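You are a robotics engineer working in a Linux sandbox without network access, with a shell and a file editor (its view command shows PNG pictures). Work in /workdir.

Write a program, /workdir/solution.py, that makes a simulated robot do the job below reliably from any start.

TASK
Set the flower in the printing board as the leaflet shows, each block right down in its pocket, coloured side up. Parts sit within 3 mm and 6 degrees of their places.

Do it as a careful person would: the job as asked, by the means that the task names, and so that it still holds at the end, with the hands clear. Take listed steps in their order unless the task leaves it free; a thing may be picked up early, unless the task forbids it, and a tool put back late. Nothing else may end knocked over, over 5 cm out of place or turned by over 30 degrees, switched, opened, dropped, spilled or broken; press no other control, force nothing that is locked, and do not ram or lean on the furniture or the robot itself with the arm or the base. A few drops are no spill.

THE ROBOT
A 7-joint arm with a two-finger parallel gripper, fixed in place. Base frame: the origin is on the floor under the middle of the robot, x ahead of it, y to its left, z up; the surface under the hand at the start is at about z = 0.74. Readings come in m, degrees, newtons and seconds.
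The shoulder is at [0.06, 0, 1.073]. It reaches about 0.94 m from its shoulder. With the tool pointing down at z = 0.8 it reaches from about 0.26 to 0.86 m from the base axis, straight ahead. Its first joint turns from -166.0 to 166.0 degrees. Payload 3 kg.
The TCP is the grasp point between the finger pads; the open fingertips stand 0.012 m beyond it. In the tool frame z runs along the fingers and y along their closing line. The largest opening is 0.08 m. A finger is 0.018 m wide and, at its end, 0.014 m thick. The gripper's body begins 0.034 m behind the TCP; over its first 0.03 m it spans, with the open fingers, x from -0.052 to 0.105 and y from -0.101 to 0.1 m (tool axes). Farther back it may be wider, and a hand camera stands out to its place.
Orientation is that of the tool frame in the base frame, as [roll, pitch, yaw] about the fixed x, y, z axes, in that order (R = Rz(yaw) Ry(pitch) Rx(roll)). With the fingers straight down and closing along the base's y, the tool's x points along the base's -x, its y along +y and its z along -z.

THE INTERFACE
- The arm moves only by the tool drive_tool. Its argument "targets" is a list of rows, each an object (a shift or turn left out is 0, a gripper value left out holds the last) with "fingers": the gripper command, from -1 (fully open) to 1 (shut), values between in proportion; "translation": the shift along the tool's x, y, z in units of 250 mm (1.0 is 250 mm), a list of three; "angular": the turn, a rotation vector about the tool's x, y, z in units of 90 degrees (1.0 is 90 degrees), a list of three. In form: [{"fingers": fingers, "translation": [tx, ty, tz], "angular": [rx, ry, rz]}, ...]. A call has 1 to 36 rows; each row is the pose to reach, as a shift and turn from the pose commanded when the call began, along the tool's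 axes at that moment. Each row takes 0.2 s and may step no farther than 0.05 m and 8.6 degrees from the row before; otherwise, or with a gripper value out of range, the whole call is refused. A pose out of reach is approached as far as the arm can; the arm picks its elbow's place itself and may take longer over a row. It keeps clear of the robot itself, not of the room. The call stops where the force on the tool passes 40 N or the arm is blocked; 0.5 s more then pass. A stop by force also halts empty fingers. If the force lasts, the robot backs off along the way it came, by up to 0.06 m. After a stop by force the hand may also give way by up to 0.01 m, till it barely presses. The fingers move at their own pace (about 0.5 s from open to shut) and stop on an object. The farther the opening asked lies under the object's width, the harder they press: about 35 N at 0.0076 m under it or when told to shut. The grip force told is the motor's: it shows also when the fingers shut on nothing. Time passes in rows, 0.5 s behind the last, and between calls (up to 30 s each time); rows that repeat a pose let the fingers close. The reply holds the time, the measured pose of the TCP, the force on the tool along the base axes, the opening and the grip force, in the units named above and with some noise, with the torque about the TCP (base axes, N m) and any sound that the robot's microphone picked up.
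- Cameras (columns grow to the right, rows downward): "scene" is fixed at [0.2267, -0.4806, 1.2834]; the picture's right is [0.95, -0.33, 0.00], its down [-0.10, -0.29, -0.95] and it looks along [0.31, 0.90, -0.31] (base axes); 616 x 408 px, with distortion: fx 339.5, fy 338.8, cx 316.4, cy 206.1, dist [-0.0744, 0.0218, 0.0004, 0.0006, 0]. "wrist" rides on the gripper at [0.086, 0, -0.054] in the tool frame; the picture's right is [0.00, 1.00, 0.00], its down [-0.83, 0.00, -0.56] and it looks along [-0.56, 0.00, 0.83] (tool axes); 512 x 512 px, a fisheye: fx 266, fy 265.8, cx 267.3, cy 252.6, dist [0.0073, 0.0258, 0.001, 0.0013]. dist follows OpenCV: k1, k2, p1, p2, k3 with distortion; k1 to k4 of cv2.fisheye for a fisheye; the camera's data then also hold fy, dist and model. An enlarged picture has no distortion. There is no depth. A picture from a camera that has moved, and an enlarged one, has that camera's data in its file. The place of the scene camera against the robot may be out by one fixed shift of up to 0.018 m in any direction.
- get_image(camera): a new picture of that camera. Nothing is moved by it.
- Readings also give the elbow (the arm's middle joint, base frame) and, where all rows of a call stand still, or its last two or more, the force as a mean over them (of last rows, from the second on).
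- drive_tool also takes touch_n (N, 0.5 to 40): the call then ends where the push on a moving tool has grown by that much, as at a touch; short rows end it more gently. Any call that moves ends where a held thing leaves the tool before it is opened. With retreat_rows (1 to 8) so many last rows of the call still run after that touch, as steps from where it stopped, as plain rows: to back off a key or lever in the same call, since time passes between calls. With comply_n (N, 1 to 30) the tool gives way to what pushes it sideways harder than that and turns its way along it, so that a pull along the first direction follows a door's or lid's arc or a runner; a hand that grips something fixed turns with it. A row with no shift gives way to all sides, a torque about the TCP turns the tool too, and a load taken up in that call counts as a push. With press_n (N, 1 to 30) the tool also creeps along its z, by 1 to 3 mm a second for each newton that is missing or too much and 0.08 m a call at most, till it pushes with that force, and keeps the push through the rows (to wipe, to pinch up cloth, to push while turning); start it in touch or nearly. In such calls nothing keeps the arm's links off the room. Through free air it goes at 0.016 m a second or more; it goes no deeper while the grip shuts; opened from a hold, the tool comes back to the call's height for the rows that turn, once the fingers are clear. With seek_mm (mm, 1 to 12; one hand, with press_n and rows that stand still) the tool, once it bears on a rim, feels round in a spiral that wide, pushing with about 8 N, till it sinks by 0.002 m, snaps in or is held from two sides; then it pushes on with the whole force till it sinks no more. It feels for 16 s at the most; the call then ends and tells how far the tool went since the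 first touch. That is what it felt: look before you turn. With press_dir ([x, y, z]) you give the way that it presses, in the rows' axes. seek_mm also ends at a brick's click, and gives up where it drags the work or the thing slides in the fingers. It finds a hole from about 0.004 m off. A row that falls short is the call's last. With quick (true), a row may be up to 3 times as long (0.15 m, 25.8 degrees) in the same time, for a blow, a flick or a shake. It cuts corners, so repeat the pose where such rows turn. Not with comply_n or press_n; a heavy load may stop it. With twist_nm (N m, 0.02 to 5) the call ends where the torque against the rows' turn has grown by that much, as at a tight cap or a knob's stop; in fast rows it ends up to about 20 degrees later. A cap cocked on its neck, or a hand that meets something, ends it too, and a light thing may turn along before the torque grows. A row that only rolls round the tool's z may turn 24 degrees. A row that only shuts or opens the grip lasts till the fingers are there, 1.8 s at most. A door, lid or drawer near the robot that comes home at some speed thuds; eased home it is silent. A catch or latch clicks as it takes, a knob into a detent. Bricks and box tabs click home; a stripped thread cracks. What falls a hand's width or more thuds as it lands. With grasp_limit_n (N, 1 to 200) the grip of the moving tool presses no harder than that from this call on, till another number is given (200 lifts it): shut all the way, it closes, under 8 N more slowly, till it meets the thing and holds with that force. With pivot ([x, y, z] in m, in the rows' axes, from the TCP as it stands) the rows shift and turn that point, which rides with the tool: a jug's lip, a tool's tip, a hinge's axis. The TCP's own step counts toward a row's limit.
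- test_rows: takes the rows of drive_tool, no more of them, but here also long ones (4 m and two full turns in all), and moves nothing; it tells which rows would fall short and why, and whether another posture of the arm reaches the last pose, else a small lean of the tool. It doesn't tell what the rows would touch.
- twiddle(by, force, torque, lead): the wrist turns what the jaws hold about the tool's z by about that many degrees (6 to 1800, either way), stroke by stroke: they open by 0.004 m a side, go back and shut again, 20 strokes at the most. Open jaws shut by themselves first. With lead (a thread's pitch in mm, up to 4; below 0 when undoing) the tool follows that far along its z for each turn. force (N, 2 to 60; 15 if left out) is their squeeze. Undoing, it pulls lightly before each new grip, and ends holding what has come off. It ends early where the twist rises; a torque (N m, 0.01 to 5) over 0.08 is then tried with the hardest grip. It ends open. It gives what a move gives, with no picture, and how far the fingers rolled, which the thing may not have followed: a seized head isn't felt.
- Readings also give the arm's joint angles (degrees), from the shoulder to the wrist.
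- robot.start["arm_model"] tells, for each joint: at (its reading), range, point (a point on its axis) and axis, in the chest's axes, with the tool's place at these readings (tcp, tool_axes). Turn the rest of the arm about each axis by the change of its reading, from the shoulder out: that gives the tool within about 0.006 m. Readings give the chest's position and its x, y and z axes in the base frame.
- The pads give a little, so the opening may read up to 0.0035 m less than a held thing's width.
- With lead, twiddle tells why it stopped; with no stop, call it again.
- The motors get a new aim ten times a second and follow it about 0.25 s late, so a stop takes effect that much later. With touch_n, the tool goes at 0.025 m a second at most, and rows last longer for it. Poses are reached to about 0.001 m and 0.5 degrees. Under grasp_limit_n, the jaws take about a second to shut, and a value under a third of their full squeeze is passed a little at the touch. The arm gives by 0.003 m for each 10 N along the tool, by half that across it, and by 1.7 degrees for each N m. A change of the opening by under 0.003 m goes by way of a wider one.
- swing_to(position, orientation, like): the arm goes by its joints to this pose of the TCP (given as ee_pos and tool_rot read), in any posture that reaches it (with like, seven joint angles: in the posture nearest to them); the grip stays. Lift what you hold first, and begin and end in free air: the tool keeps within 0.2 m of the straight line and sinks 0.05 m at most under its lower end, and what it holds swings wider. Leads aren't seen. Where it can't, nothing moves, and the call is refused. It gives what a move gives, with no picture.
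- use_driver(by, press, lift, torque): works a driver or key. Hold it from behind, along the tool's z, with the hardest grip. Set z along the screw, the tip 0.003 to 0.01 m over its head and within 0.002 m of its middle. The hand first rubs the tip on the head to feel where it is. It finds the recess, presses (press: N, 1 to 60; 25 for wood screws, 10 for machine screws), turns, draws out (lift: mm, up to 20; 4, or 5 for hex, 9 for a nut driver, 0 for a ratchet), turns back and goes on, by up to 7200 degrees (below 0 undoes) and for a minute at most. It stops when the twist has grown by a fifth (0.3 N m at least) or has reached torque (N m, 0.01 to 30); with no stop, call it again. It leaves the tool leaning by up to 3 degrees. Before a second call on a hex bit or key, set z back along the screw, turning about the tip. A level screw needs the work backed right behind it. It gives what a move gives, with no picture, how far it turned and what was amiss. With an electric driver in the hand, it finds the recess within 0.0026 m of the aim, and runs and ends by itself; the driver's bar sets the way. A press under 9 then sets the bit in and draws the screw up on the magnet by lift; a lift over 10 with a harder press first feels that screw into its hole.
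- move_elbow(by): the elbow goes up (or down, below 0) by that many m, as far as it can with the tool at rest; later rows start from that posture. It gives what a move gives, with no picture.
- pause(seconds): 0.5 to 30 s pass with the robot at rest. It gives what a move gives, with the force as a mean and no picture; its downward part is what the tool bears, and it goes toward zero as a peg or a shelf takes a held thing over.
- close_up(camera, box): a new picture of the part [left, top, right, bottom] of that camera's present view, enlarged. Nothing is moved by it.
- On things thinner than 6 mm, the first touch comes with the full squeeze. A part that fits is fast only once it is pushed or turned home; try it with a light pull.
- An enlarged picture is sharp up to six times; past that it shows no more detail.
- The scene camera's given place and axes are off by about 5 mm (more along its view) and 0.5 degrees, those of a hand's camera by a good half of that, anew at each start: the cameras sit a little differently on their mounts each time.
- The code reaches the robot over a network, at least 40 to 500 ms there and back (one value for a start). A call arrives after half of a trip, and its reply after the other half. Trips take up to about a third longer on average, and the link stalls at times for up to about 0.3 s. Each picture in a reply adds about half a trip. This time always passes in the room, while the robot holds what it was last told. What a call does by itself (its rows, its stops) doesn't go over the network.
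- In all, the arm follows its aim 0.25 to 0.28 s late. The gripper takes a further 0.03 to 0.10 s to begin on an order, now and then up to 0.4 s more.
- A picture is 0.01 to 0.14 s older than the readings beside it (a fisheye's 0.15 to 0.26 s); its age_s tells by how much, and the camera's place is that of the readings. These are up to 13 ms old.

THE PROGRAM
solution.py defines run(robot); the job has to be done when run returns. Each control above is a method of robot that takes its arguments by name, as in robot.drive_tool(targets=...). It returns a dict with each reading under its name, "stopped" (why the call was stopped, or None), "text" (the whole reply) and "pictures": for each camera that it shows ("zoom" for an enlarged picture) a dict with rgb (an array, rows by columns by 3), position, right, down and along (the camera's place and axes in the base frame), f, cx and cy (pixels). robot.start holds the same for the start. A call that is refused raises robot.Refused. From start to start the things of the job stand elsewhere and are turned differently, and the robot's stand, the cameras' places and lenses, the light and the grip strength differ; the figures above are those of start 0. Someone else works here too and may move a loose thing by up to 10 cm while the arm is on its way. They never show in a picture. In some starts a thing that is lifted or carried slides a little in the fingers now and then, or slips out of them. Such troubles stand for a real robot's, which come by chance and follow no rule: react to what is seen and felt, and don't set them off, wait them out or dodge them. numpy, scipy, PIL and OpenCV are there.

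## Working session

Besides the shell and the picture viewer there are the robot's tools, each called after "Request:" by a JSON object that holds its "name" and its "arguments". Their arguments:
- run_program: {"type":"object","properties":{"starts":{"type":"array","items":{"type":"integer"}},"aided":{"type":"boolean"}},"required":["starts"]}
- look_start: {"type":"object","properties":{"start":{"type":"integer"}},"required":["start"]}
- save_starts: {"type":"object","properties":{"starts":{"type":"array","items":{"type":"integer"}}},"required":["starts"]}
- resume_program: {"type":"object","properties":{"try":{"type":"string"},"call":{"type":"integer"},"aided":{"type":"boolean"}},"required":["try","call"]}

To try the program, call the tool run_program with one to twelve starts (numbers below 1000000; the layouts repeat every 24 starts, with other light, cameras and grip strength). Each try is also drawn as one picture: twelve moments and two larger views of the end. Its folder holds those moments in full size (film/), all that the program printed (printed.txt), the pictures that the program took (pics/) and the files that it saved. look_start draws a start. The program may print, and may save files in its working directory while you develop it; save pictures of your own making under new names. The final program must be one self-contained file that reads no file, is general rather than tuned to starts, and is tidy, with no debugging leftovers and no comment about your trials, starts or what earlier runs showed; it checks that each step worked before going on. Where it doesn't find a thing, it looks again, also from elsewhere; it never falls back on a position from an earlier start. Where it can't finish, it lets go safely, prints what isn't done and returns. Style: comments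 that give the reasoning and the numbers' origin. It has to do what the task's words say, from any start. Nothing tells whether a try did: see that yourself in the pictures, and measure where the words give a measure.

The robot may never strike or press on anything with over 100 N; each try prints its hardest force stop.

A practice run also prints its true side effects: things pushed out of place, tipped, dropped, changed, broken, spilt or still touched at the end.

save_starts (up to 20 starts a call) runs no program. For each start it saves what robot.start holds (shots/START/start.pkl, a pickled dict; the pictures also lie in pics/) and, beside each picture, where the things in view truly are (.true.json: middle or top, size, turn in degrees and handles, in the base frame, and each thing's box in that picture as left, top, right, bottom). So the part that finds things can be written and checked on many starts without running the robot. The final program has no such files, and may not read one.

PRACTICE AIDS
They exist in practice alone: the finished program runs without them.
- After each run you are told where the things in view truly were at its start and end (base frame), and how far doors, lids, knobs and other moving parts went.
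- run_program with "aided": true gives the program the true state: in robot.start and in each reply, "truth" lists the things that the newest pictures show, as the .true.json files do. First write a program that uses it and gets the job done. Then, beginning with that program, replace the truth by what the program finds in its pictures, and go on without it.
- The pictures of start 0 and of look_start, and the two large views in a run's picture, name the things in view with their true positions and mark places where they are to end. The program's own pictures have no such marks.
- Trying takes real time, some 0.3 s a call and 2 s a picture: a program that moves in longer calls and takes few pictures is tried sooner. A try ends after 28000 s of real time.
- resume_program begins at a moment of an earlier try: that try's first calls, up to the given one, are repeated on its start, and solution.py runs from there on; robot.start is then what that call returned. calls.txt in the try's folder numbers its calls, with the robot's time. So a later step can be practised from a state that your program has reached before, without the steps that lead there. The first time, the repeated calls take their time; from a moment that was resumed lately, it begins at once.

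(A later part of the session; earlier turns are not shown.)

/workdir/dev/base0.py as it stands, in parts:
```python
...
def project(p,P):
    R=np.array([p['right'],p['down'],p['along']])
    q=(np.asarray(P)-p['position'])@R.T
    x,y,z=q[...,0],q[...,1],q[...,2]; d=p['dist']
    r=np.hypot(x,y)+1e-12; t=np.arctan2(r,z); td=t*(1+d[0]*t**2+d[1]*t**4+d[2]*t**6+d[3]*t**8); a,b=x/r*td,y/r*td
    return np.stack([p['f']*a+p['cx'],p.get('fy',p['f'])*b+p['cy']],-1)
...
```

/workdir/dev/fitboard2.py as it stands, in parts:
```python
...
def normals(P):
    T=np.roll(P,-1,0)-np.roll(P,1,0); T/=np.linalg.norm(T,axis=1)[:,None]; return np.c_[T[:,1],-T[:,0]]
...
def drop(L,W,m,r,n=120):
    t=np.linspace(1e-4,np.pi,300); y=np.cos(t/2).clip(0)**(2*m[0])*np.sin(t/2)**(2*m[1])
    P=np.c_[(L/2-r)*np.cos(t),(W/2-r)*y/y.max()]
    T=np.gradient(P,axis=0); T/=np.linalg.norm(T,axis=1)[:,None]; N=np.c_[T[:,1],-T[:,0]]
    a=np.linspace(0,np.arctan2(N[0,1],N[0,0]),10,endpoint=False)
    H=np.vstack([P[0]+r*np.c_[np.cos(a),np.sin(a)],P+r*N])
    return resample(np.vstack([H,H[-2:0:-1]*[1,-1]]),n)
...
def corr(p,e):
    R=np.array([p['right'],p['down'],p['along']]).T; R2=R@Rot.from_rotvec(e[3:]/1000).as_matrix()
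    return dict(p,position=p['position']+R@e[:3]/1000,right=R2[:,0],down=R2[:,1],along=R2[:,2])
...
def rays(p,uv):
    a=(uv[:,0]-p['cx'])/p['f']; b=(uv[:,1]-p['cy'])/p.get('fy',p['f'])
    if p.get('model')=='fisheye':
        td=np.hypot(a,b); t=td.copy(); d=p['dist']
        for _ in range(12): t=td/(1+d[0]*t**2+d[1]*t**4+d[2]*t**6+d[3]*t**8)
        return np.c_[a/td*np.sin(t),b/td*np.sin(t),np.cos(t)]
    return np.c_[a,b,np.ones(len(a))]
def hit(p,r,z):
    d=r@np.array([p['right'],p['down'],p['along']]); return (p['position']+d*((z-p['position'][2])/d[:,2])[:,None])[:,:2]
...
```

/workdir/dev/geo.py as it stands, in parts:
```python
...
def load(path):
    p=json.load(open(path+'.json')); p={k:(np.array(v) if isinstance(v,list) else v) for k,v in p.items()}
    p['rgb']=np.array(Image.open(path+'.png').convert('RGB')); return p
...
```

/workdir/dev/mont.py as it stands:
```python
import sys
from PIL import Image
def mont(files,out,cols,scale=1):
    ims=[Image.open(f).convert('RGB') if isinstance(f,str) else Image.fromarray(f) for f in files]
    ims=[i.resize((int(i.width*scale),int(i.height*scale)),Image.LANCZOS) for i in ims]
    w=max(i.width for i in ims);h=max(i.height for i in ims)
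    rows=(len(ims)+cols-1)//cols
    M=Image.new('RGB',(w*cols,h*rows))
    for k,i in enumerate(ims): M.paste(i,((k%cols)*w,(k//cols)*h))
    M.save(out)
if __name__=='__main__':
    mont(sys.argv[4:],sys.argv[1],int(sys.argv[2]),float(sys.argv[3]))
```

Request:
{"name": "run_program", "arguments": {"starts": [5], "aided": true}}

```text
start 5: the program ran to its end; ended at 167 s after 140 calls; force stops 0; side effects: none; picture: runs/004_start5/film.png
truly, at the start (base frame, m): flower centre block middle [0.505, 0.172, 0.751], turned 135.0 degrees; yellow petal block middle [0.733, 0.107, 0.752], turned -35.0 degrees; orange petal block middle [0.632, -0.216, 0.752], turned 165.0 degrees; yellow petal block middle [0.539, -0.233, 0.752], turned 118.0 degrees; orange petal block middle [0.65, 0.104, 0.752], turned 24.0 degrees; yellow petal block middle [0.812, -0.229, 0.752], turned -153.0 degrees; orange petal block middle [0.77, 0.244, 0.752], turned -14.0 degrees; stalk block middle [0.769, -0.418, 0.751], turned 0.0 degrees; leaf block middle [0.773, -0.304, 0.752], turned -95.0 degrees; leaf block middle [0.6, 0.292, 0.752], turned 24.0 degrees
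truly, at the end (base frame, m): flower centre block middle [0.775, -0.05, 0.763], turned 135.0 degrees; yellow petal block middle [0.733, 0.107, 0.752], turned -35.0 degrees; orange petal block middle [0.632, -0.216, 0.752], turned 165.0 degrees; yellow petal block middle [0.822, -0.023, 0.764], turned 30.0 degrees; orange petal block middle [0.775, 0.005, 0.764], turned 89.0 degrees; yellow petal block middle [0.812, -0.229, 0.752], turned -153.0 degrees; orange petal block middle [0.77, 0.244, 0.752], turned -14.0 degrees; stalk block middle [0.769, -0.418, 0.751], turned 0.0 degrees; leaf block middle [0.773, -0.304, 0.752], turned -95.0 degrees; leaf block middle [0.641, -0.102, 0.764], turned -59.0 degrees; flower leaflet middle [1.024, -0.065, 0.873], turned -86.0 degrees
 cy of its own ['stopped', 'text', '1.98 times; it has an f, cx and cy of its own', 'truth', 'pictures']
go 143.1 z 0.8126 err mm [ 1.19  0.19 -0.4 ] deg [0.18 0.08 0.  ] gap 0.0289 40.7 [0.8, 0.2, -0.9] None
go 146.4 z 0.812 err mm [ 0.83  1.09 -1.  ] deg [ 0.05 -0.09  0.2 ] gap 0.0289 40.7 [0.6, -0.6, 0.2] None
go 148.0 z 0.7877 err mm [1.03 0.49 0.7 ] deg [ 0.01 -0.22  0.  ] gap 0.0289 41.5 [-0.6, -0.5, 0.2] None
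   wait 149.2 z 0.7877 err mm [0.93 0.49 0.7 ] deg [-0.04 -0.14  0.1 ] gap 0.0289 41.0 [0.1, 0.22, -0.28] None
   wait 150.4 z 0.7876 err mm [0.83 0.49 0.6 ] deg [-0.04 -0.14  0.1 ] gap 0.0289 40.4 [-0.18, 0.11, -0.15] None
   wait 151.6 z 0.7876 err mm [0.83 0.49 0.6 ] deg [-0.04 -0.14  0.1 ] gap 0.0289 41.0 [-0.22, 0.17, 0.01] None
   wait 152.8 z 0.7876 err mm [0.83 0.49 0.6 ] deg [-0.04 -0.14  0.1 ] gap 0.0289 40.6 [-0.19, -0.05, -0.25] None
leafheld [169, 263, 360, 453] 2.06 times; it has an f, cx and cy of its own ['stopped', 'text', '2.06 times; it has an f, cx and cy of its own', 'truth', 'pictures']
go 154.8 z 0.7852 err mm [-0.47  0.29  0.2 ] deg [-0.04 -0.14  0.1 ] gap 0.0289 40.7 [-0.7, -0.1, -1.1] None
   wait 156.0 z 0.7851 err mm [-0.37  0.29  0.1 ] deg [-0.04 -0.14  0.1 ] gap 0.0289 41.1 [0.04, 0.08, -0.18] None
go 158.2 z 0.7813 err mm [0.93 0.19 0.  ] deg [-0.12 -0.19  0.1 ] gap 0.0289 40.7 [-0.4, -1.7, 0.0] stopped in row 7: the force on the tool changed by as much as was asked; the commanded pose now lies on the row's line, as far along as the tool got
   wait 159.4 z 0.7815 err mm [0.73 0.19 0.2 ] deg [-0.16 -0.32  0.1 ] gap 0.0289 40.8 [0.98, -1.48, -0.69] None
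   wait 160.6 z 0.7815 err mm [0.73 0.09 0.2 ] deg [-0.16 -0.32  0.1 ] gap 0.0289 40.6 [1.88, -2.04, -0.66] None
go 162.1 z 0.7815 err mm [-0.07  0.89  0.2 ] deg [0.22 0.01 0.1 ] gap 0.0357 0.1 [1.11, -1.12, -0.12] None
   wait 163.3 z 0.7815 err mm [-0.07  0.89  0.2 ] deg [0.17 0.1  0.1 ] gap 0.0357 0.2 [0.09, -0.3, 0.11] None
leafset [174, 260, 359, 445] 2.18 times; it has an f, cx and cy of its own ['stopped', 'text', '2.18 times; it has an f, cx and cy of its own', 'truth', 'pictures']
go 165.5 z 0.8339 err mm [ 0.23 -0.31  0.9 ] deg [ 0.17  0.1  -0.  ] gap 0.0357 0.0 [0.1, 0.1, 0.0] None
   wait 166.7 z 0.8338 err mm [ 0.43 -0.31  0.8 ] deg [0.17 0.1  0.1 ] gap 0.0357 0.0 [0.23, -0.17, 0.18] None
leafafter [188, 196, 344, 352] 3.04 times; it has an f, cx and cy of its own ['stopped', 'text', '3.04 times; it has an f, cx and cy of its own', 'truth', 'pictures']
```

```bash
cd /workdir; D=$(ls -d runs/* | tail -1); cut -c1-150 $D/printed.txt; cd dev; python3 - <<E
import pickle
from mont import mont
log=pickle.load(open('../$D/log.pkl','rb'))
mont([r['pictures']['zoom']['rgb'] for t,r,m in log if t.endswith('z')],'m1.png',5,0.75)
E
```

```text
===== centre
go 1.8 z 0.8122 err mm [ 0.6  0.1 -0.8] deg [-0.1  0.1  0. ] gap 0.0539 0.1 [-1.1, -0.3, -0.4] None
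   wait 3.2 z 0.8117 err mm [ 1.2 -0.3 -1.3] deg [-0.  0. -0.] gap 0.0539 0.1 [0.02, 0.18, 0.06] None
   wait 4.4 z 0.8116 err mm [ 1.2 -0.3 -1.4] deg [-0.  0. -0.] gap 0.0539 0.1 [-0.26, -0.15, 0.16] None
   wait 5.6 z 0.8116 err mm [ 1.2 -0.3 -1.4] deg [-0.  0. -0.] gap 0.0539 0.1 [-0.07, 0.0, -0.13] None
centrehover [178, 174, 356, 352] 2.64 times; it has an f, cx and cy of its own ['stopped', 'text', '2.64 times; it has an f, cx and cy of its own', 't
go 9.1 z 0.7634 err mm [-0.3  0.6  0.4] deg [-0.  0. -0.] gap 0.0539 0.2 [-0.2, 1.1, -0.1] None
   wait 10.3 z 0.7633 err mm [-0.5  0.5  0.3] deg [-0.  0. -0.] gap 0.0539 0.1 [-0.32, 0.11, -0.33] None
   wait 11.5 z 0.7633 err mm [-0.5  0.5  0.3] deg [-0.  0. -0.] gap 0.0539 0.1 [0.16, 0.14, -0.05] None
go 13.1 z 0.7632 err mm [-0.5  0.5  0.2] deg [-0.  0. -0.] gap 0.0366 41.0 [0.14, -0.07, -0.11] None
   wait 14.3 z 0.7633 err mm [-0.5  0.5  0.3] deg [-0.  0. -0.] gap 0.0366 41.0 [0.2, -0.06, -0.07] None
centregrip [160, 237, 373, 450] 1.86 times; it has an f, cx and cy of its own ['stopped', 'text', '1.86 times; it has an f, cx and cy of its own', 'tr
go 16.4 z 0.8121 err mm [ 0.  -0.8 -0.9] deg [-0.  0. -0.] gap 0.0366 41.1 [-0.1, 0.0, 0.1] None
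go 19.7 z 0.8123 err mm [-0.37 -0.99 -0.7 ] deg [-0.  0. -0.] gap 0.0366 41.4 [0.1, 0.3, -1.0] None
go 21.3 z 0.787 err mm [ 0.13 -0.19  0.  ] deg [-0.  0. -0.] gap 0.0366 40.8 [-0.5, 0.0, -0.1] None
   wait 22.4 z 0.7872 err mm [ 0.03 -0.29  0.2 ] deg [-0.  0. -0.] gap 0.0366 41.1 [-0.31, -0.26, -0.43] None
   wait 23.7 z 0.7871 err mm [ 0.03 -0.29  0.1 ] deg [-0.  0. -0.] gap 0.0366 40.9 [0.13, 0.03, -0.32] None
   wait 24.9 z 0.7871 err mm [ 0.03 -0.29  0.1 ] deg [-0.  0. -0.] gap 0.0366 40.7 [-0.42, 0.14, -0.02] None
   wait 26.1 z 0.7871 err mm [ 0.03 -0.29  0.1 ] deg [-0.  0. -0.] gap 0.0366 41.1 [0.11, -0.19, -0.44] None
centreheld [162, 233, 373, 444] 1.90 times; it has an f, cx and cy of its own ['stopped', 'text', '1.90 times; it has an f, cx and cy of its own', 'tr
go 28.1 z 0.7856 err mm [ 0.13 -0.29  0.6 ] deg [-0.  0. -0.] gap 0.0366 40.8 [0.3, -0.2, -0.8] None
   wait 29.3 z 0.7858 err mm [ 0.23 -0.19  0.8 ] deg [-0.  0. -0.] gap 0.0366 41.1 [-0.15, 0.13, -0.05] None
go 32.8 z 0.7749 err mm [ 0.23 -0.09  0.  ] deg [-0.  0. -0.] gap 0.0366 41.0 [-0.7, -0.6, 0.1] stopped in row 14: the force on the tool changed by as
   wait 34.0 z 0.7749 err mm [ 0.33 -0.09  0.  ] deg [-0.  0. -0.] gap 0.0366 41.0 [-0.15, 0.38, 0.36] None
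   wait 35.2 z 0.7749 err mm [ 0.33 -0.09  0.  ] deg [-0.  0. -0.] gap 0.0366 41.4 [-0.27, -0.12, 0.22] None
go 36.4 z 0.775 err mm [-0.67  0.81  0.1 ] deg [-0.  0. -0.] gap 0.0439 0.2 [0.36, -0.15, 0.02] None
   wait 37.6 z 0.7751 err mm [-0.57  0.71  0.2 ] deg [-0.  0. -0.] gap 0.0439 0.2 [-0.18, 0.02, -0.15] None
centreset [159, 238, 373, 451] 1.84 times; it has an f, cx and cy of its own ['stopped', 'text', '1.84 times; it has an f, cx and cy of its own', 'tru
go 39.7 z 0.8323 err mm [ 0.13 -0.69 -0.7 ] deg [-0.  0. -0.] gap 0.0439 0.0 [0.8, -0.1, -0.7] None
   wait 40.9 z 0.8324 err mm [ 0.23 -0.69 -0.6 ] deg [-0.  0. -0.] gap 0.0439 0.1 [-0.11, -0.22, -0.06] None
centreafter [185, 172, 352, 340] 2.85 times; it has an f, cx and cy of its own ['stopped', 'text', '2.85 times; it has an f, cx and cy of its own', 't
===== yellow
go 45.3 z 0.8145 err mm [0.83 0.05 1.5 ] deg [ 0.18 -0.13  0.2 ] gap 0.0439 0.1 [-0.9, 0.8, -1.3] None
   wait 46.5 z 0.8144 err mm [1.03 0.15 1.4 ] deg [ 0.22  0.01 -0.  ] gap 0.0439 0.2 [0.16, 0.01, -0.01] None
   wait 47.7 z 0.8144 err mm [1.03 0.15 1.4 ] deg [ 0.22  0.01 -0.  ] gap 0.0439 0.0 [-0.06, 0.25, 0.06] None
   wait 49.0 z 0.8144 err mm [1.03 0.15 1.4 ] deg [ 0.22  0.01 -0.  ] gap 0.0439 0.0 [-0.32, 0.15, 0.08] None
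yellowhover [179, 158, 358, 338] 2.63 times; it has an f, cx and cy of its own ['stopped', 'text', '2.63 times; it has an f, cx and cy of its own', 't
go 52.5 z 0.763 err mm [0.03 0.35 0.  ] deg [ 0.27 -0.08 -0.  ] gap 0.0439 0.0 [0.0, 0.6, 0.5] None
   wait 53.7 z 0.7632 err mm [-0.07  0.25  0.2 ] deg [ 0.22  0.01 -0.  ] gap 0.0439 0.0 [0.01, -0.02, 0.19] None
   wait 55.0 z 0.7631 err mm [-0.07  0.25  0.1 ] deg [ 0.22  0.01 -0.  ] gap 0.0439 0.1 [-0.1, 0.2, 0.03] None
go 56.7 z 0.7631 err mm [-0.07  0.25  0.1 ] deg [ 0.22  0.01 -0.  ] gap 0.0265 41.1 [0.13, 0.17, 0.17] None
   wait 57.9 z 0.7631 err mm [-0.07  0.25  0.1 ] deg [ 0.14 -0.04 -0.  ] gap 0.0265 40.8 [-0.31, 0.04, 0.13] None
yellowgrip [154, 210, 381, 438] 1.77 times; it has an f, cx and cy of its own ['stopped', 'text', '1.77 times; it has an f, cx and cy of its own', 'tr
go 60.2 z 0.8125 err mm [ 0.93  0.05 -0.5 ] deg [ 0.22  0.01 -0.  ] gap 0.0265 41.4 [-0.9, 0.8, -0.6] None
go 63.5 z 0.8131 err mm [-1.7   0.81  0.1 ] deg [-0.01  0.22 -0.  ] gap 0.0265 41.6 [-0.1, 0.3, -0.4] None
go 65.0 z 0.7871 err mm [-0.1   0.31  0.1 ] deg [-0.01  0.22  0.1 ] gap 0.0265 40.8 [0.0, 0.3, -0.3] None
   wait 66.2 z 0.7871 err mm [-0.2   0.31  0.1 ] deg [-0.01  0.22  0.1 ] gap 0.0265 41.0 [-0.33, 0.19, -0.02] None
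   wait 67.5 z 0.7871 err mm [-0.2   0.31  0.1 ] deg [-0.01  0.22  0.1 ] gap 0.0265 41.0 [0.23, 0.0, -0.14] None
   wait 68.7 z 0.7871 err mm [-0.2   0.31  0.1 ] deg [-0.01  0.22  0.1 ] gap 0.0265 41.0 [-0.05, -0.24, -0.57] None
   wait 69.9 z 0.7871 err mm [-0.2   0.31  0.1 ] deg [-0.01  0.22  0.1 ] gap 0.0265 41.0 [0.06, -0.06, -0.25] None
yellowheld [154, 209, 379, 433] 1.81 times; it has an f, cx and cy of its own ['stopped', 'text', '1.81 times; it has an f, cx and cy of its own', 'tr
go 71.8 z 0.7848 err mm [ 0.4   1.01 -0.2 ] deg [-0.01  0.22  0.1 ] gap 0.0265 40.6 [0.4, 0.0, -0.6] None
   wait 73.0 z 0.7849 err mm [ 0.4   0.91 -0.1 ] deg [-0.01  0.22  0.1 ] gap 0.0265 41.3 [0.21, -0.16, 0.1] None
go 76.7 z 0.7751 err mm [1.   0.01 0.  ] deg [-0.01  0.22  0.1 ] gap 0.0265 41.1 [-0.1, 0.0, 0.1] stopped in row 15: the force on the tool changed by 
   wait 77.9 z 0.7753 err mm [ 0.2  -0.09  0.2 ] deg [0.04 0.14 0.2 ] gap 0.0265 40.9 [2.2, -0.1, -0.3] None
   wait 79.1 z 0.7753 err mm [0.2  0.01 0.2 ] deg [0.04 0.14 0.2 ] gap 0.0265 41.2 [2.87, 0.67, -0.04] None
go 80.3 z 0.7748 err mm [-0.1  -0.09 -0.3 ] deg [0.04 0.14 0.2 ] gap 0.0336 0.0 [0.87, -0.07, -0.11] None
   wait 81.5 z 0.775 err mm [ 0.   -0.09 -0.1 ] deg [0.04 0.14 0.2 ] gap 0.0336 0.0 [0.13, 0.12, 0.11] None
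yellowset [154, 210, 381, 438] 1.77 times; it has an f, cx and cy of its own ['stopped', 'text', '1.77 times; it has an f, cx and cy of its own', 'tru
go 83.7 z 0.8329 err mm [ 0.1   0.11 -0.1 ] deg [0.04 0.14 0.2 ] gap 0.0336 0.0 [-0.3, -0.4, -1.0] None
   wait 84.9 z 0.8333 err mm [0.2  0.21 0.3 ] deg [0.04 0.14 0.2 ] gap 0.0336 0.1 [0.18, -0.09, 0.02] None
yellowafter [181, 154, 353, 326] 2.74 times; it has an f, cx and cy of its own ['stopped', 'text', '2.74 times; it has an f, cx and cy of its own', 't
===== orange
go 87.5 z 0.8123 err mm [ 1.48  0.34 -0.7 ] deg [-0.01 -0.22 -0.  ] gap 0.0437 0.0 [-0.6, -0.3, -0.2] None
   wait 88.7 z 0.8121 err mm [ 1.88 -0.16 -0.9 ] deg [0.09 0.04 0.1 ] gap 0.0437 0.1 [0.12, 0.0, 0.2] None
   wait 89.9 z 0.8121 err mm [ 1.88 -0.16 -0.9 ] deg [0.09 0.04 0.1 ] gap 0.0437 0.0 [0.13, -0.03, 0.03] None
   wait 91.1 z 0.8121 err mm [ 1.88 -0.16 -0.9 ] deg [0.09 0.04 0.1 ] gap 0.0437 0.1 [-0.16, 0.03, -0.02] None
orangehover [178, 155, 360, 338] 2.58 times; it has an f, cx and cy of its own ['stopped', 'text', '2.58 times; it has an f, cx and cy of its own', 't
go 94.7 z 0.7634 err mm [ 0.58 -0.26  0.4 ] deg [0.09 0.04 0.1 ] gap 0.0437 0.1 [-0.6, -0.2, -0.4] None
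   wait 95.9 z 0.7634 err mm [ 0.38 -0.26  0.4 ] deg [0.09 0.04 0.1 ] gap 0.0437 0.0 [0.23, 0.22, -0.21] None
   wait 97.1 z 0.7634 err mm [ 0.38 -0.26  0.4 ] deg [0.09 0.04 0.1 ] gap 0.0437 0.0 [-0.12, -0.14, -0.06] None
go 98.6 z 0.7633 err mm [ 0.38 -0.26  0.3 ] deg [0.09 0.04 0.1 ] gap 0.0265 40.9 [-0.2, 0.05, -0.03] None
   wait 99.8 z 0.7633 err mm [ 0.48 -0.26  0.3 ] deg [0.09 0.04 0.1 ] gap 0.0265 40.8 [0.0, 0.1, -0.22] None
orangegrip [154, 209, 382, 437] 1.77 times; it has an f, cx and cy of its own ['stopped', 'text', '1.77 times; it has an f, cx and cy of its own', 'tr
go 102.0 z 0.8128 err mm [ 0.68 -0.76 -0.2 ] deg [0.09 0.04 0.1 ] gap 0.0265 41.2 [-0.1, 0.0, 0.7] None
go 104.5 z 0.8133 err mm [ 0.53 -0.59  0.3 ] deg [ 0.1 -0.4 -0.3] gap 0.0265 41.0 [0.6, 0.0, -0.3] None
go 106.1 z 0.7863 err mm [-0.57  0.51 -0.7 ] deg [-0.3 -0.   0.1] gap 0.0265 40.7 [-1.0, -0.8, -0.4] None
   wait 107.3 z 0.7868 err mm [-0.37  0.41 -0.2 ] deg [-0.3 -0.   0.1] gap 0.0265 40.9 [-0.11, -0.1, -0.06] None
   wait 108.5 z 0.7867 err mm [-0.47  0.41 -0.3 ] deg [-0.3 -0.   0.1] gap 0.0265 40.9 [0.13, 0.33, -0.08] None
   wait 109.7 z 0.7867 err mm [-0.47  0.41 -0.3 ] deg [-0.3 -0.   0.1] gap 0.0265 40.7 [-0.3, 0.15, -0.37] None
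   wait 110.9 z 0.7867 err mm [-0.37  0.41 -0.3 ] deg [-0.3 -0.   0.1] gap 0.0265 41.1 [-0.22, 0.16, -0.06] None
orangeheld [153, 208, 378, 433] 1.81 times; it has an f, cx and cy of its own ['stopped', 'text', '1.81 times; it has an f, cx and cy of its own', 'tr
go 112.8 z 0.7855 err mm [-0.37  0.61  0.5 ] deg [-0.3 -0.   0.1] gap 0.0265 41.3 [0.4, -0.1, -0.3] None
   wait 114.0 z 0.7855 err mm [-0.37  0.61  0.5 ] deg [-0.3 -0.   0.1] gap 0.0265 41.0 [0.03, 0.06, -0.37] None
go 117.4 z 0.7756 err mm [0.73 0.61 0.  ] deg [-0.3 -0.1  0.1] gap 0.0265 41.5 [0.3, 0.4, 0.7] stopped in row 13: the force on the tool changed by as 
   wait 118.6 z 0.7756 err mm [0.53 0.71 0.  ] deg [-0.3 -0.2  0.3] gap 0.0265 40.9 [2.1, 1.32, -0.17] None
   wait 119.8 z 0.7756 err mm [0.53 0.71 0.  ] deg [-0.3 -0.2  0.2] gap 0.0265 41.1 [2.5, 1.55, -0.04] None
go 120.9 z 0.7755 err mm [ 0.03  0.31 -0.1 ] deg [-0.1  0.1 -0.2] gap 0.0333 0.1 [0.4, 0.37, 0.25] None
   wait 122.1 z 0.7755 err mm [ 0.13  0.41 -0.1 ] deg [-0.1  0.1 -0.2] gap 0.0333 0.0 [-0.26, 0.19, 0.11] None
orangeset [154, 210, 381, 437] 1.78 times; it has an f, cx and cy of its own ['stopped', 'text', '1.78 times; it has an f, cx and cy of its own', 'tru
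go 124.3 z 0.8335 err mm [1.43 0.61 0.5 ] deg [-0.1  0.  -0.2] gap 0.0333 0.2 [-0.3, -0.2, -1.1] None
   wait 125.5 z 0.8333 err mm [1.43 0.71 0.3 ] deg [-0.1  0.1 -0.2] gap 0.0333 0.0 [-0.25, 0.07, -0.28] None
orangeafter [184, 153, 356, 325] 2.74 times; it has an f, cx and cy of its own ['stopped', 'text', '2.74 times; it has an f, cx and cy of its own', 't
===== leaf
go 128.6 z 0.8128 err mm [-0.71  1.79 -0.2 ] deg [ 0.08 -0.18 -0.2 ] gap 0.0454 0.1 [-0.3, 0.7, 0.1] None
   wait 129.8 z 0.8127 err mm [-0.91  1.39 -0.3 ] deg [ 0.22 -0.01  0.  ] gap 0.0454 0.0 [-0.22, 0.15, 0.01] None
   wait 131.1 z 0.8127 err mm [-0.91  1.39 -0.3 ] deg [ 0.22 -0.01  0.  ] gap 0.0454 0.0 [-0.1, -0.09, 0.13] None
   wait 132.3 z 0.8127 err mm [-0.91  1.39 -0.3 ] deg [ 0.22 -0.01  0.  ] gap 0.0454 0.0 [-0.14, -0.18, 0.31] None
leafhover [183, 203, 346, 367] 2.86 times; it has an f, cx and cy of its own ['stopped', 'text', '2.86 times; it has an f, cx and cy of its own', 'tru
go 135.8 z 0.7632 err mm [0.29 0.69 0.2 ] deg [ 0.22 -0.01  0.  ] gap 0.0454 0.1 [0.0, -0.3, 0.4] None
   wait 137.0 z 0.7633 err mm [0.29 0.69 0.3 ] deg [ 0.22 -0.01  0.  ] gap 0.0454 0.0 [0.15, -0.13, -0.08] None
   wait 138.2 z 0.7633 err mm [0.29 0.69 0.3 ] deg [ 0.22 -0.01  0.  ] gap 0.0454 0.0 [0.0, 0.13, 0.03] None
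go 139.8 z 0.7632 err mm [0.29 0.69 0.2 ] deg [ 0.22 -0.01  0.  ] gap 0.0289 40.8 [0.06, 0.39, -0.3] None
   wait 141.0 z 0.7632 err mm [0.29 0.69 0.2 ] deg [ 0.22 -0.01  0.  ] gap 0.0289 40.9 [0.1, -0.09, 0.1] None
leafgrip [169, 266, 363, 460] 1.98 times; it has an f, cx and cy of its own ['stopped', 'text', '1.98 times; it has an f, cx and cy of its own', 'trut
go 143.1 z 0.8126 err mm [ 1.19  0.19 -0.4 ] deg [0.18 0.08 0.  ] gap 0.0289 40.7 [0.8, 0.2, -0.9] None
go 146.4 z 0.812 err mm [ 0.83  1.09 -1.  ] deg [ 0.05 -0.09  0.2 ] gap 0.0289 40.7 [0.6, -0.6, 0.2] None
go 148.0 z 0.7877 err mm [1.03 0.49 0.7 ] deg [ 0.01 -0.22  0.  ] gap 0.0289 41.5 [-0.6, -0.5, 0.2] None
   wait 149.2 z 0.7877 err mm [0.93 0.49 0.7 ] deg [-0.04 -0.14  0.1 ] gap 0.0289 41.0 [0.1, 0.22, -0.28] None
   wait 150.4 z 0.7876 err mm [0.83 0.49 0.6 ] deg [-0.04 -0.14  0.1 ] gap 0.0289 40.4 [-0.18, 0.11, -0.15] None
   wait 151.6 z 0.7876 err mm [0.83 0.49 0.6 ] deg [-0.04 -0.14  0.1 ] gap 0.0289 41.0 [-0.22, 0.17, 0.01] None
   wait 152.8 z 0.7876 err mm [0.83 0.49 0.6 ] deg [-0.04 -0.14  0.1 ] gap 0.0289 40.6 [-0.19, -0.05, -0.25] None
leafheld [169, 263, 360, 453] 2.06 times; it has an f, cx and cy of its own ['stopped', 'text', '2.06 times; it has an f, cx and cy of its own', 'trut
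go 154.8 z 0.7852 err mm [-0.47  0.29  0.2 ] deg [-0.04 -0.14  0.1 ] gap 0.0289 40.7 [-0.7, -0.1, -1.1] None
   wait 156.0 z 0.7851 err mm [-0.37  0.29  0.1 ] deg [-0.04 -0.14  0.1 ] gap 0.0289 41.1 [0.04, 0.08, -0.18] None
go 158.2 z 0.7813 err mm [0.93 0.19 0.  ] deg [-0.12 -0.19  0.1 ] gap 0.0289 40.7 [-0.4, -1.7, 0.0] stopped in row 7: the force on the tool changed by
   wait 159.4 z 0.7815 err mm [0.73 0.19 0.2 ] deg [-0.16 -0.32  0.1 ] gap 0.0289 40.8 [0.98, -1.48, -0.69] None
   wait 160.6 z 0.7815 err mm [0.73 0.09 0.2 ] deg [-0.16 -0.32  0.1 ] gap 0.0289 40.6 [1.88, -2.04, -0.66] None
go 162.1 z 0.7815 err mm [-0.07  0.89  0.2 ] deg [0.22 0.01 0.1 ] gap 0.0357 0.1 [1.11, -1.12, -0.12] None
   wait 163.3 z 0.7815 err mm [-0.07  0.89  0.2 ] deg [0.17 0.1  0.1 ] gap 0.0357 0.2 [0.09, -0.3, 0.11] None
leafset [174, 260, 359, 445] 2.18 times; it has an f, cx and cy of its own ['stopped', 'text', '2.18 times; it has an f, cx and cy of its own', 'truth
go 165.5 z 0.8339 err mm [ 0.23 -0.31  0.9 ] deg [ 0.17  0.1  -0.  ] gap 0.0357 0.0 [0.1, 0.1, 0.0] None
   wait 166.7 z 0.8338 err mm [ 0.43 -0.31  0.8 ] deg [0.17 0.1  0.1 ] gap 0.0357 0.0 [0.23, -0.17, 0.18] None
leafafter [188, 196, 344, 352] 3.04 times; it has an f, cx and cy of its own ['stopped', 'text', '3.04 times; it has an f, cx and cy of its own', 'tru
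```

View /workdir/dev/m1.png

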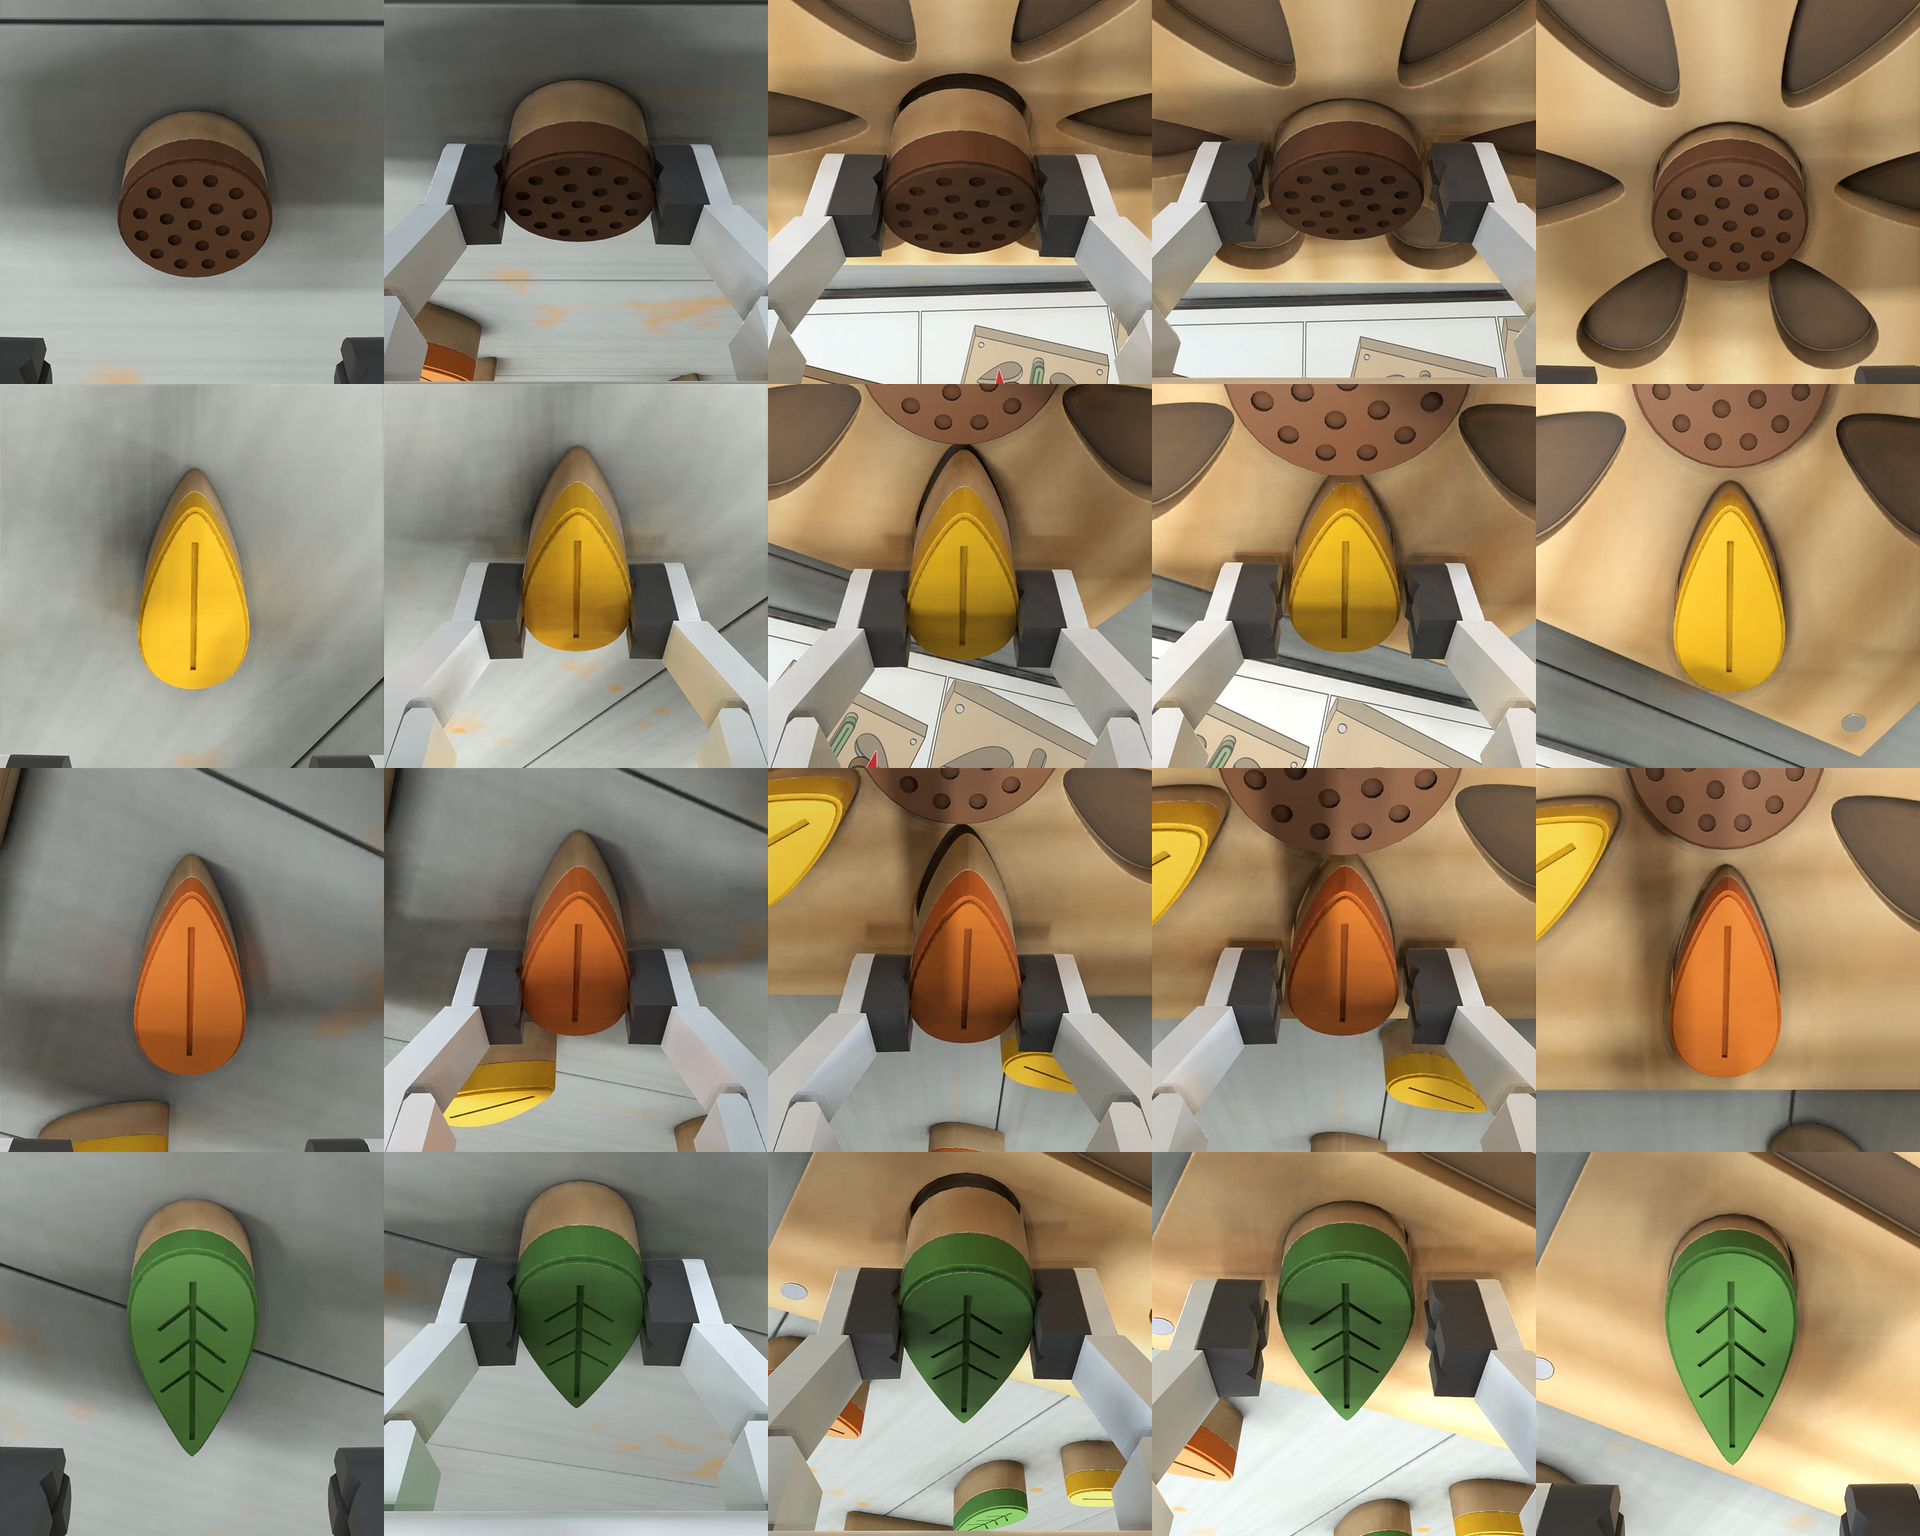

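```bash
cd /workdir/dev; cat >> fitboard2.py <<'E'
    q=x[9:]
    for nm,ks,O in (('p',range(1,7),drop(q[2],q[3],(q[16],q[4]),q[5])),('l',[8,9],drop(q[12],q[13],(q[17],q[14]),q[15]))):
        d=np.array([np.median(r[np.isin(I//120,ks)&((I%120==j)|(I%120==120-j))]) for j in range(120)])
        O=O+normals(O)*d[:,None]
        print('TAB',nm,[tuple(v) for v in O[[0,1,2,4,8,14,21,28,35,41,46,51,56,60]].round(2).tolist()])
E
python3 fitboard2.py | grep TAB
python3 - <<'E'
from fitboard import *
from mont import mont
e=np.array([-0.333,-1.195,5.188,-1.263,2.565,-2.228])
w=corr(load('../runs/003_start5/pics/002_wrist'),e); s=load('../runs/003_start5/pics/000_scene')
# corners: foot-left, foot-right, top-right, top-left
W=511-np.array([[143,259],[376,247],[375,90],[135,87]],float)
S=np.array([[1566,688],[1678,722],[1700,632],[1593,614]],float)-[1232,408]
C=[]
for a,b in zip(rays(w,W),S):
    d=a@np.array([w['right'],w['down'],w['along']]); t=np.arange(0.2,0.8,0.0005); P=w['position']+t[:,None]*d
    er=np.linalg.norm(project(s,P)-b,axis=1); print(P[er.argmin()],er.min()); C.append(P[er.argmin()])
print(hit(w,rays(w,W[:2]),0.742))
def corners(q):
    x,y,a,Wd,H,l=q; u=np.array([np.sin(a),-np.cos(a),0]); v=np.array([np.cos(a)*np.sin(l),np.sin(a)*np.sin(l),np.cos(l)])
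    o=np.array([x,y,0.742]); return o,u,v,np.array([o-u*Wd/2,o+u*Wd/2,o+u*Wd/2+v*H,o-u*Wd/2+v*H])
q=least_squares(lambda q:(project(w,corners(q)[3])-W).ravel(),[0.93,-0.07,0.07,0.38,0.28,0.35]); print(q.x,np.degrees(q.x[[2,5]]),q.fun)
o,u,v,_=corners(q.x)
X,Y=np.meshgrid(np.arange(-0.22,0.22,0.0005),np.arange(0.32,-0.02,-0.0005))
ims=[]
for p in (w,corr(load('../runs/003_start5/pics/003_zoom'),e)):
    uv=project(p,o+X[...,None]*u+Y[...,None]*v).astype(np.float32); im=cv2.remap(p['rgb'],uv[...,0],uv[...,1],cv2.INTER_CUBIC)
    im[40::100,::4]=(255,0,0); im[::4,40::100]=(255,0,0); ims.append(im)
mont(ims,'m1.png',2)
E
```

```text
TAB p [(27.64, 0.0), (27.36, 1.13), (26.74, 2.07), (25.15, 3.53), (21.32, 5.86), (15.21, 8.69), (7.87, 11.45), (0.31, 13.54), (-7.47, 14.6), (-14.17, 14.17), (-19.52, 12.51), (-23.97, 9.17), (-26.82, 4.42), (-27.59, 0.0)]
TAB l [(34.74, 0.0), (34.1, 1.31), (33.09, 2.14), (31.24, 3.11), (26.25, 5.29), (18.65, 8.22), (9.65, 11.3), (0.5, 13.89), (-8.88, 15.41), (-17.02, 15.51), (-23.66, 14.11), (-29.49, 10.71), (-33.42, 5.3), (-34.56, 0.0)]
[0.936 0.149 0.724] 3.9742454344308276
[ 0.95  -0.288  0.746] 1.114768692318419
[ 1.094 -0.272  1.003] 1.1882098790977473
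[1.064 0.145 1.004] 0.617847424439185
[[ 0.919  0.139]
 [ 0.955 -0.292]]
[ 0.937 -0.077  0.078  0.432  0.303  0.547] [ 4.459 31.316] [-0.464  0.5   -0.351 -0.503  0.24   0.414  0.41  -0.401]
```

View /workdir/dev/m1.png

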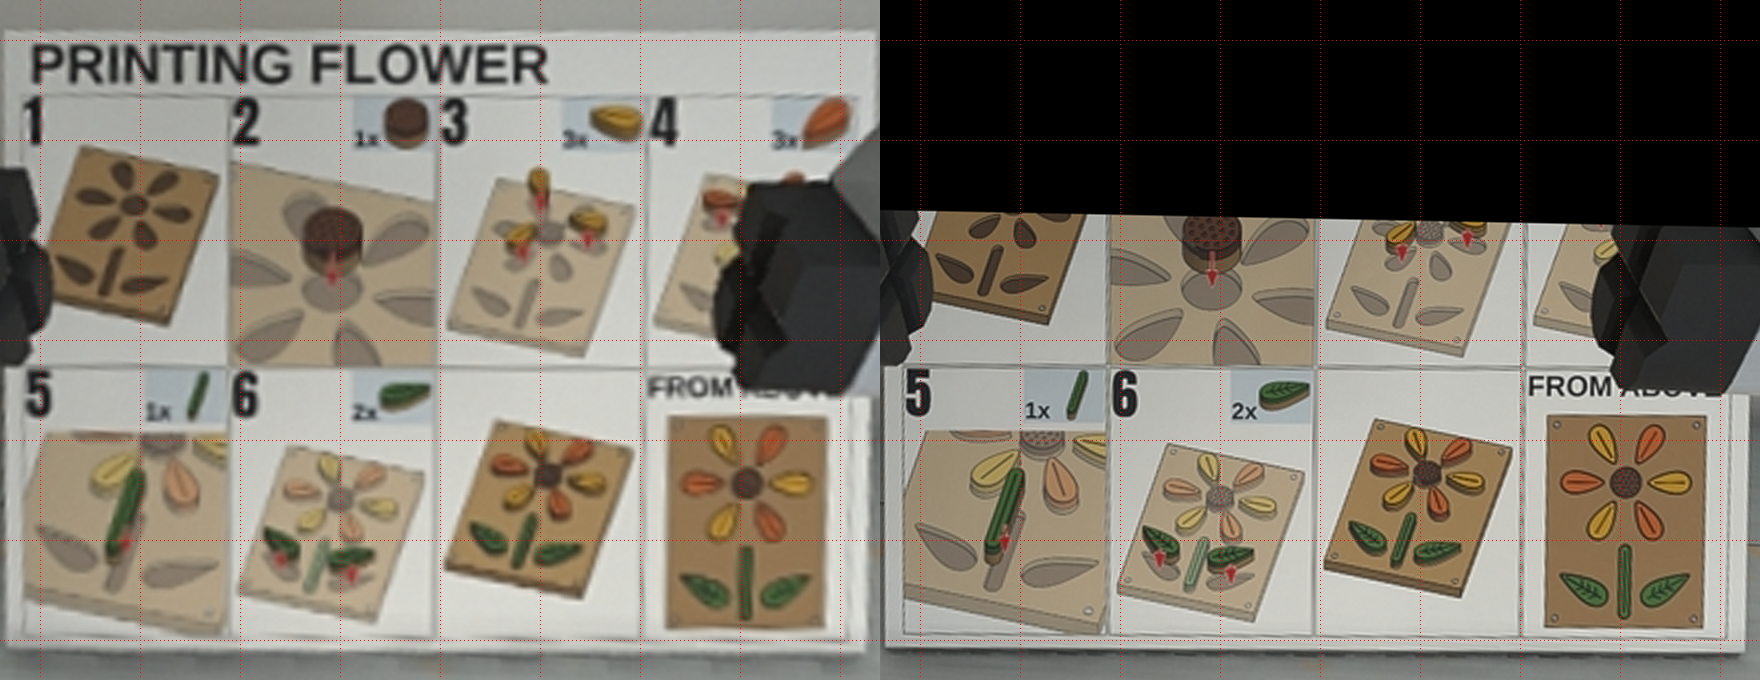

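```bash
cd /workdir/dev; python3 - <<'E'
from fitboard import *
from mont import mont
ims=[]
pics=[pickle.load(open(f'/workdir/shots/{i}/start.pkl','rb'))['pictures']['wrist']['rgb'] for i in (0,2,4,7,10)]
log=pickle.load(open('../runs/004_start5/log.pkl','rb'))
pics+=[r['pictures']['wrist']['rgb'] for t,r,m in log if t in('centrehover','centreafter','orangeafter')]
for rgb in pics:
    f=cv2.GaussianBlur(rgb.astype(np.float32),(0,0),0.8)
    hsv=cv2.cvtColor(f/255,cv2.COLOR_RGB2HSV); m=(hsv[...,1]<0.2)&(hsv[...,2]>0.25); m[320:]=False
    w=np.median(f[m]/f[m].mean(1,keepdims=True),0); hsv=cv2.cvtColor((f/w/255).astype(np.float32),cv2.COLOR_RGB2HSV)
    plot=np.zeros((400,480,3),np.uint8)+255
    plot[::40]=200; plot[:,::40]=200
    k=(hsv[...,2]>0.12)&(hsv[...,0]<120); k[330:]=False
    g=np.hypot(*np.gradient(hsv[...,1]))<0.015; k&=g
    plot[(399-hsv[k][:,1]*399).astype(int),(hsv[k][:,0]*4).astype(int)]=rgb[k]
    plot[:,0]=0; ims.append(cv2.erode(plot,np.ones((2,2)))); print(w)
mont(ims,'m1.png',4)
E
```

```text
[1.06  0.999 0.941]
[1.062 0.996 0.942]
[1.047 1.028 0.925]
[1.026 1.012 0.961]
[1.045 1.018 0.937]
[0.99  1.021 0.989]
[0.99  1.019 0.99 ]
[0.996 1.02  0.983]
```

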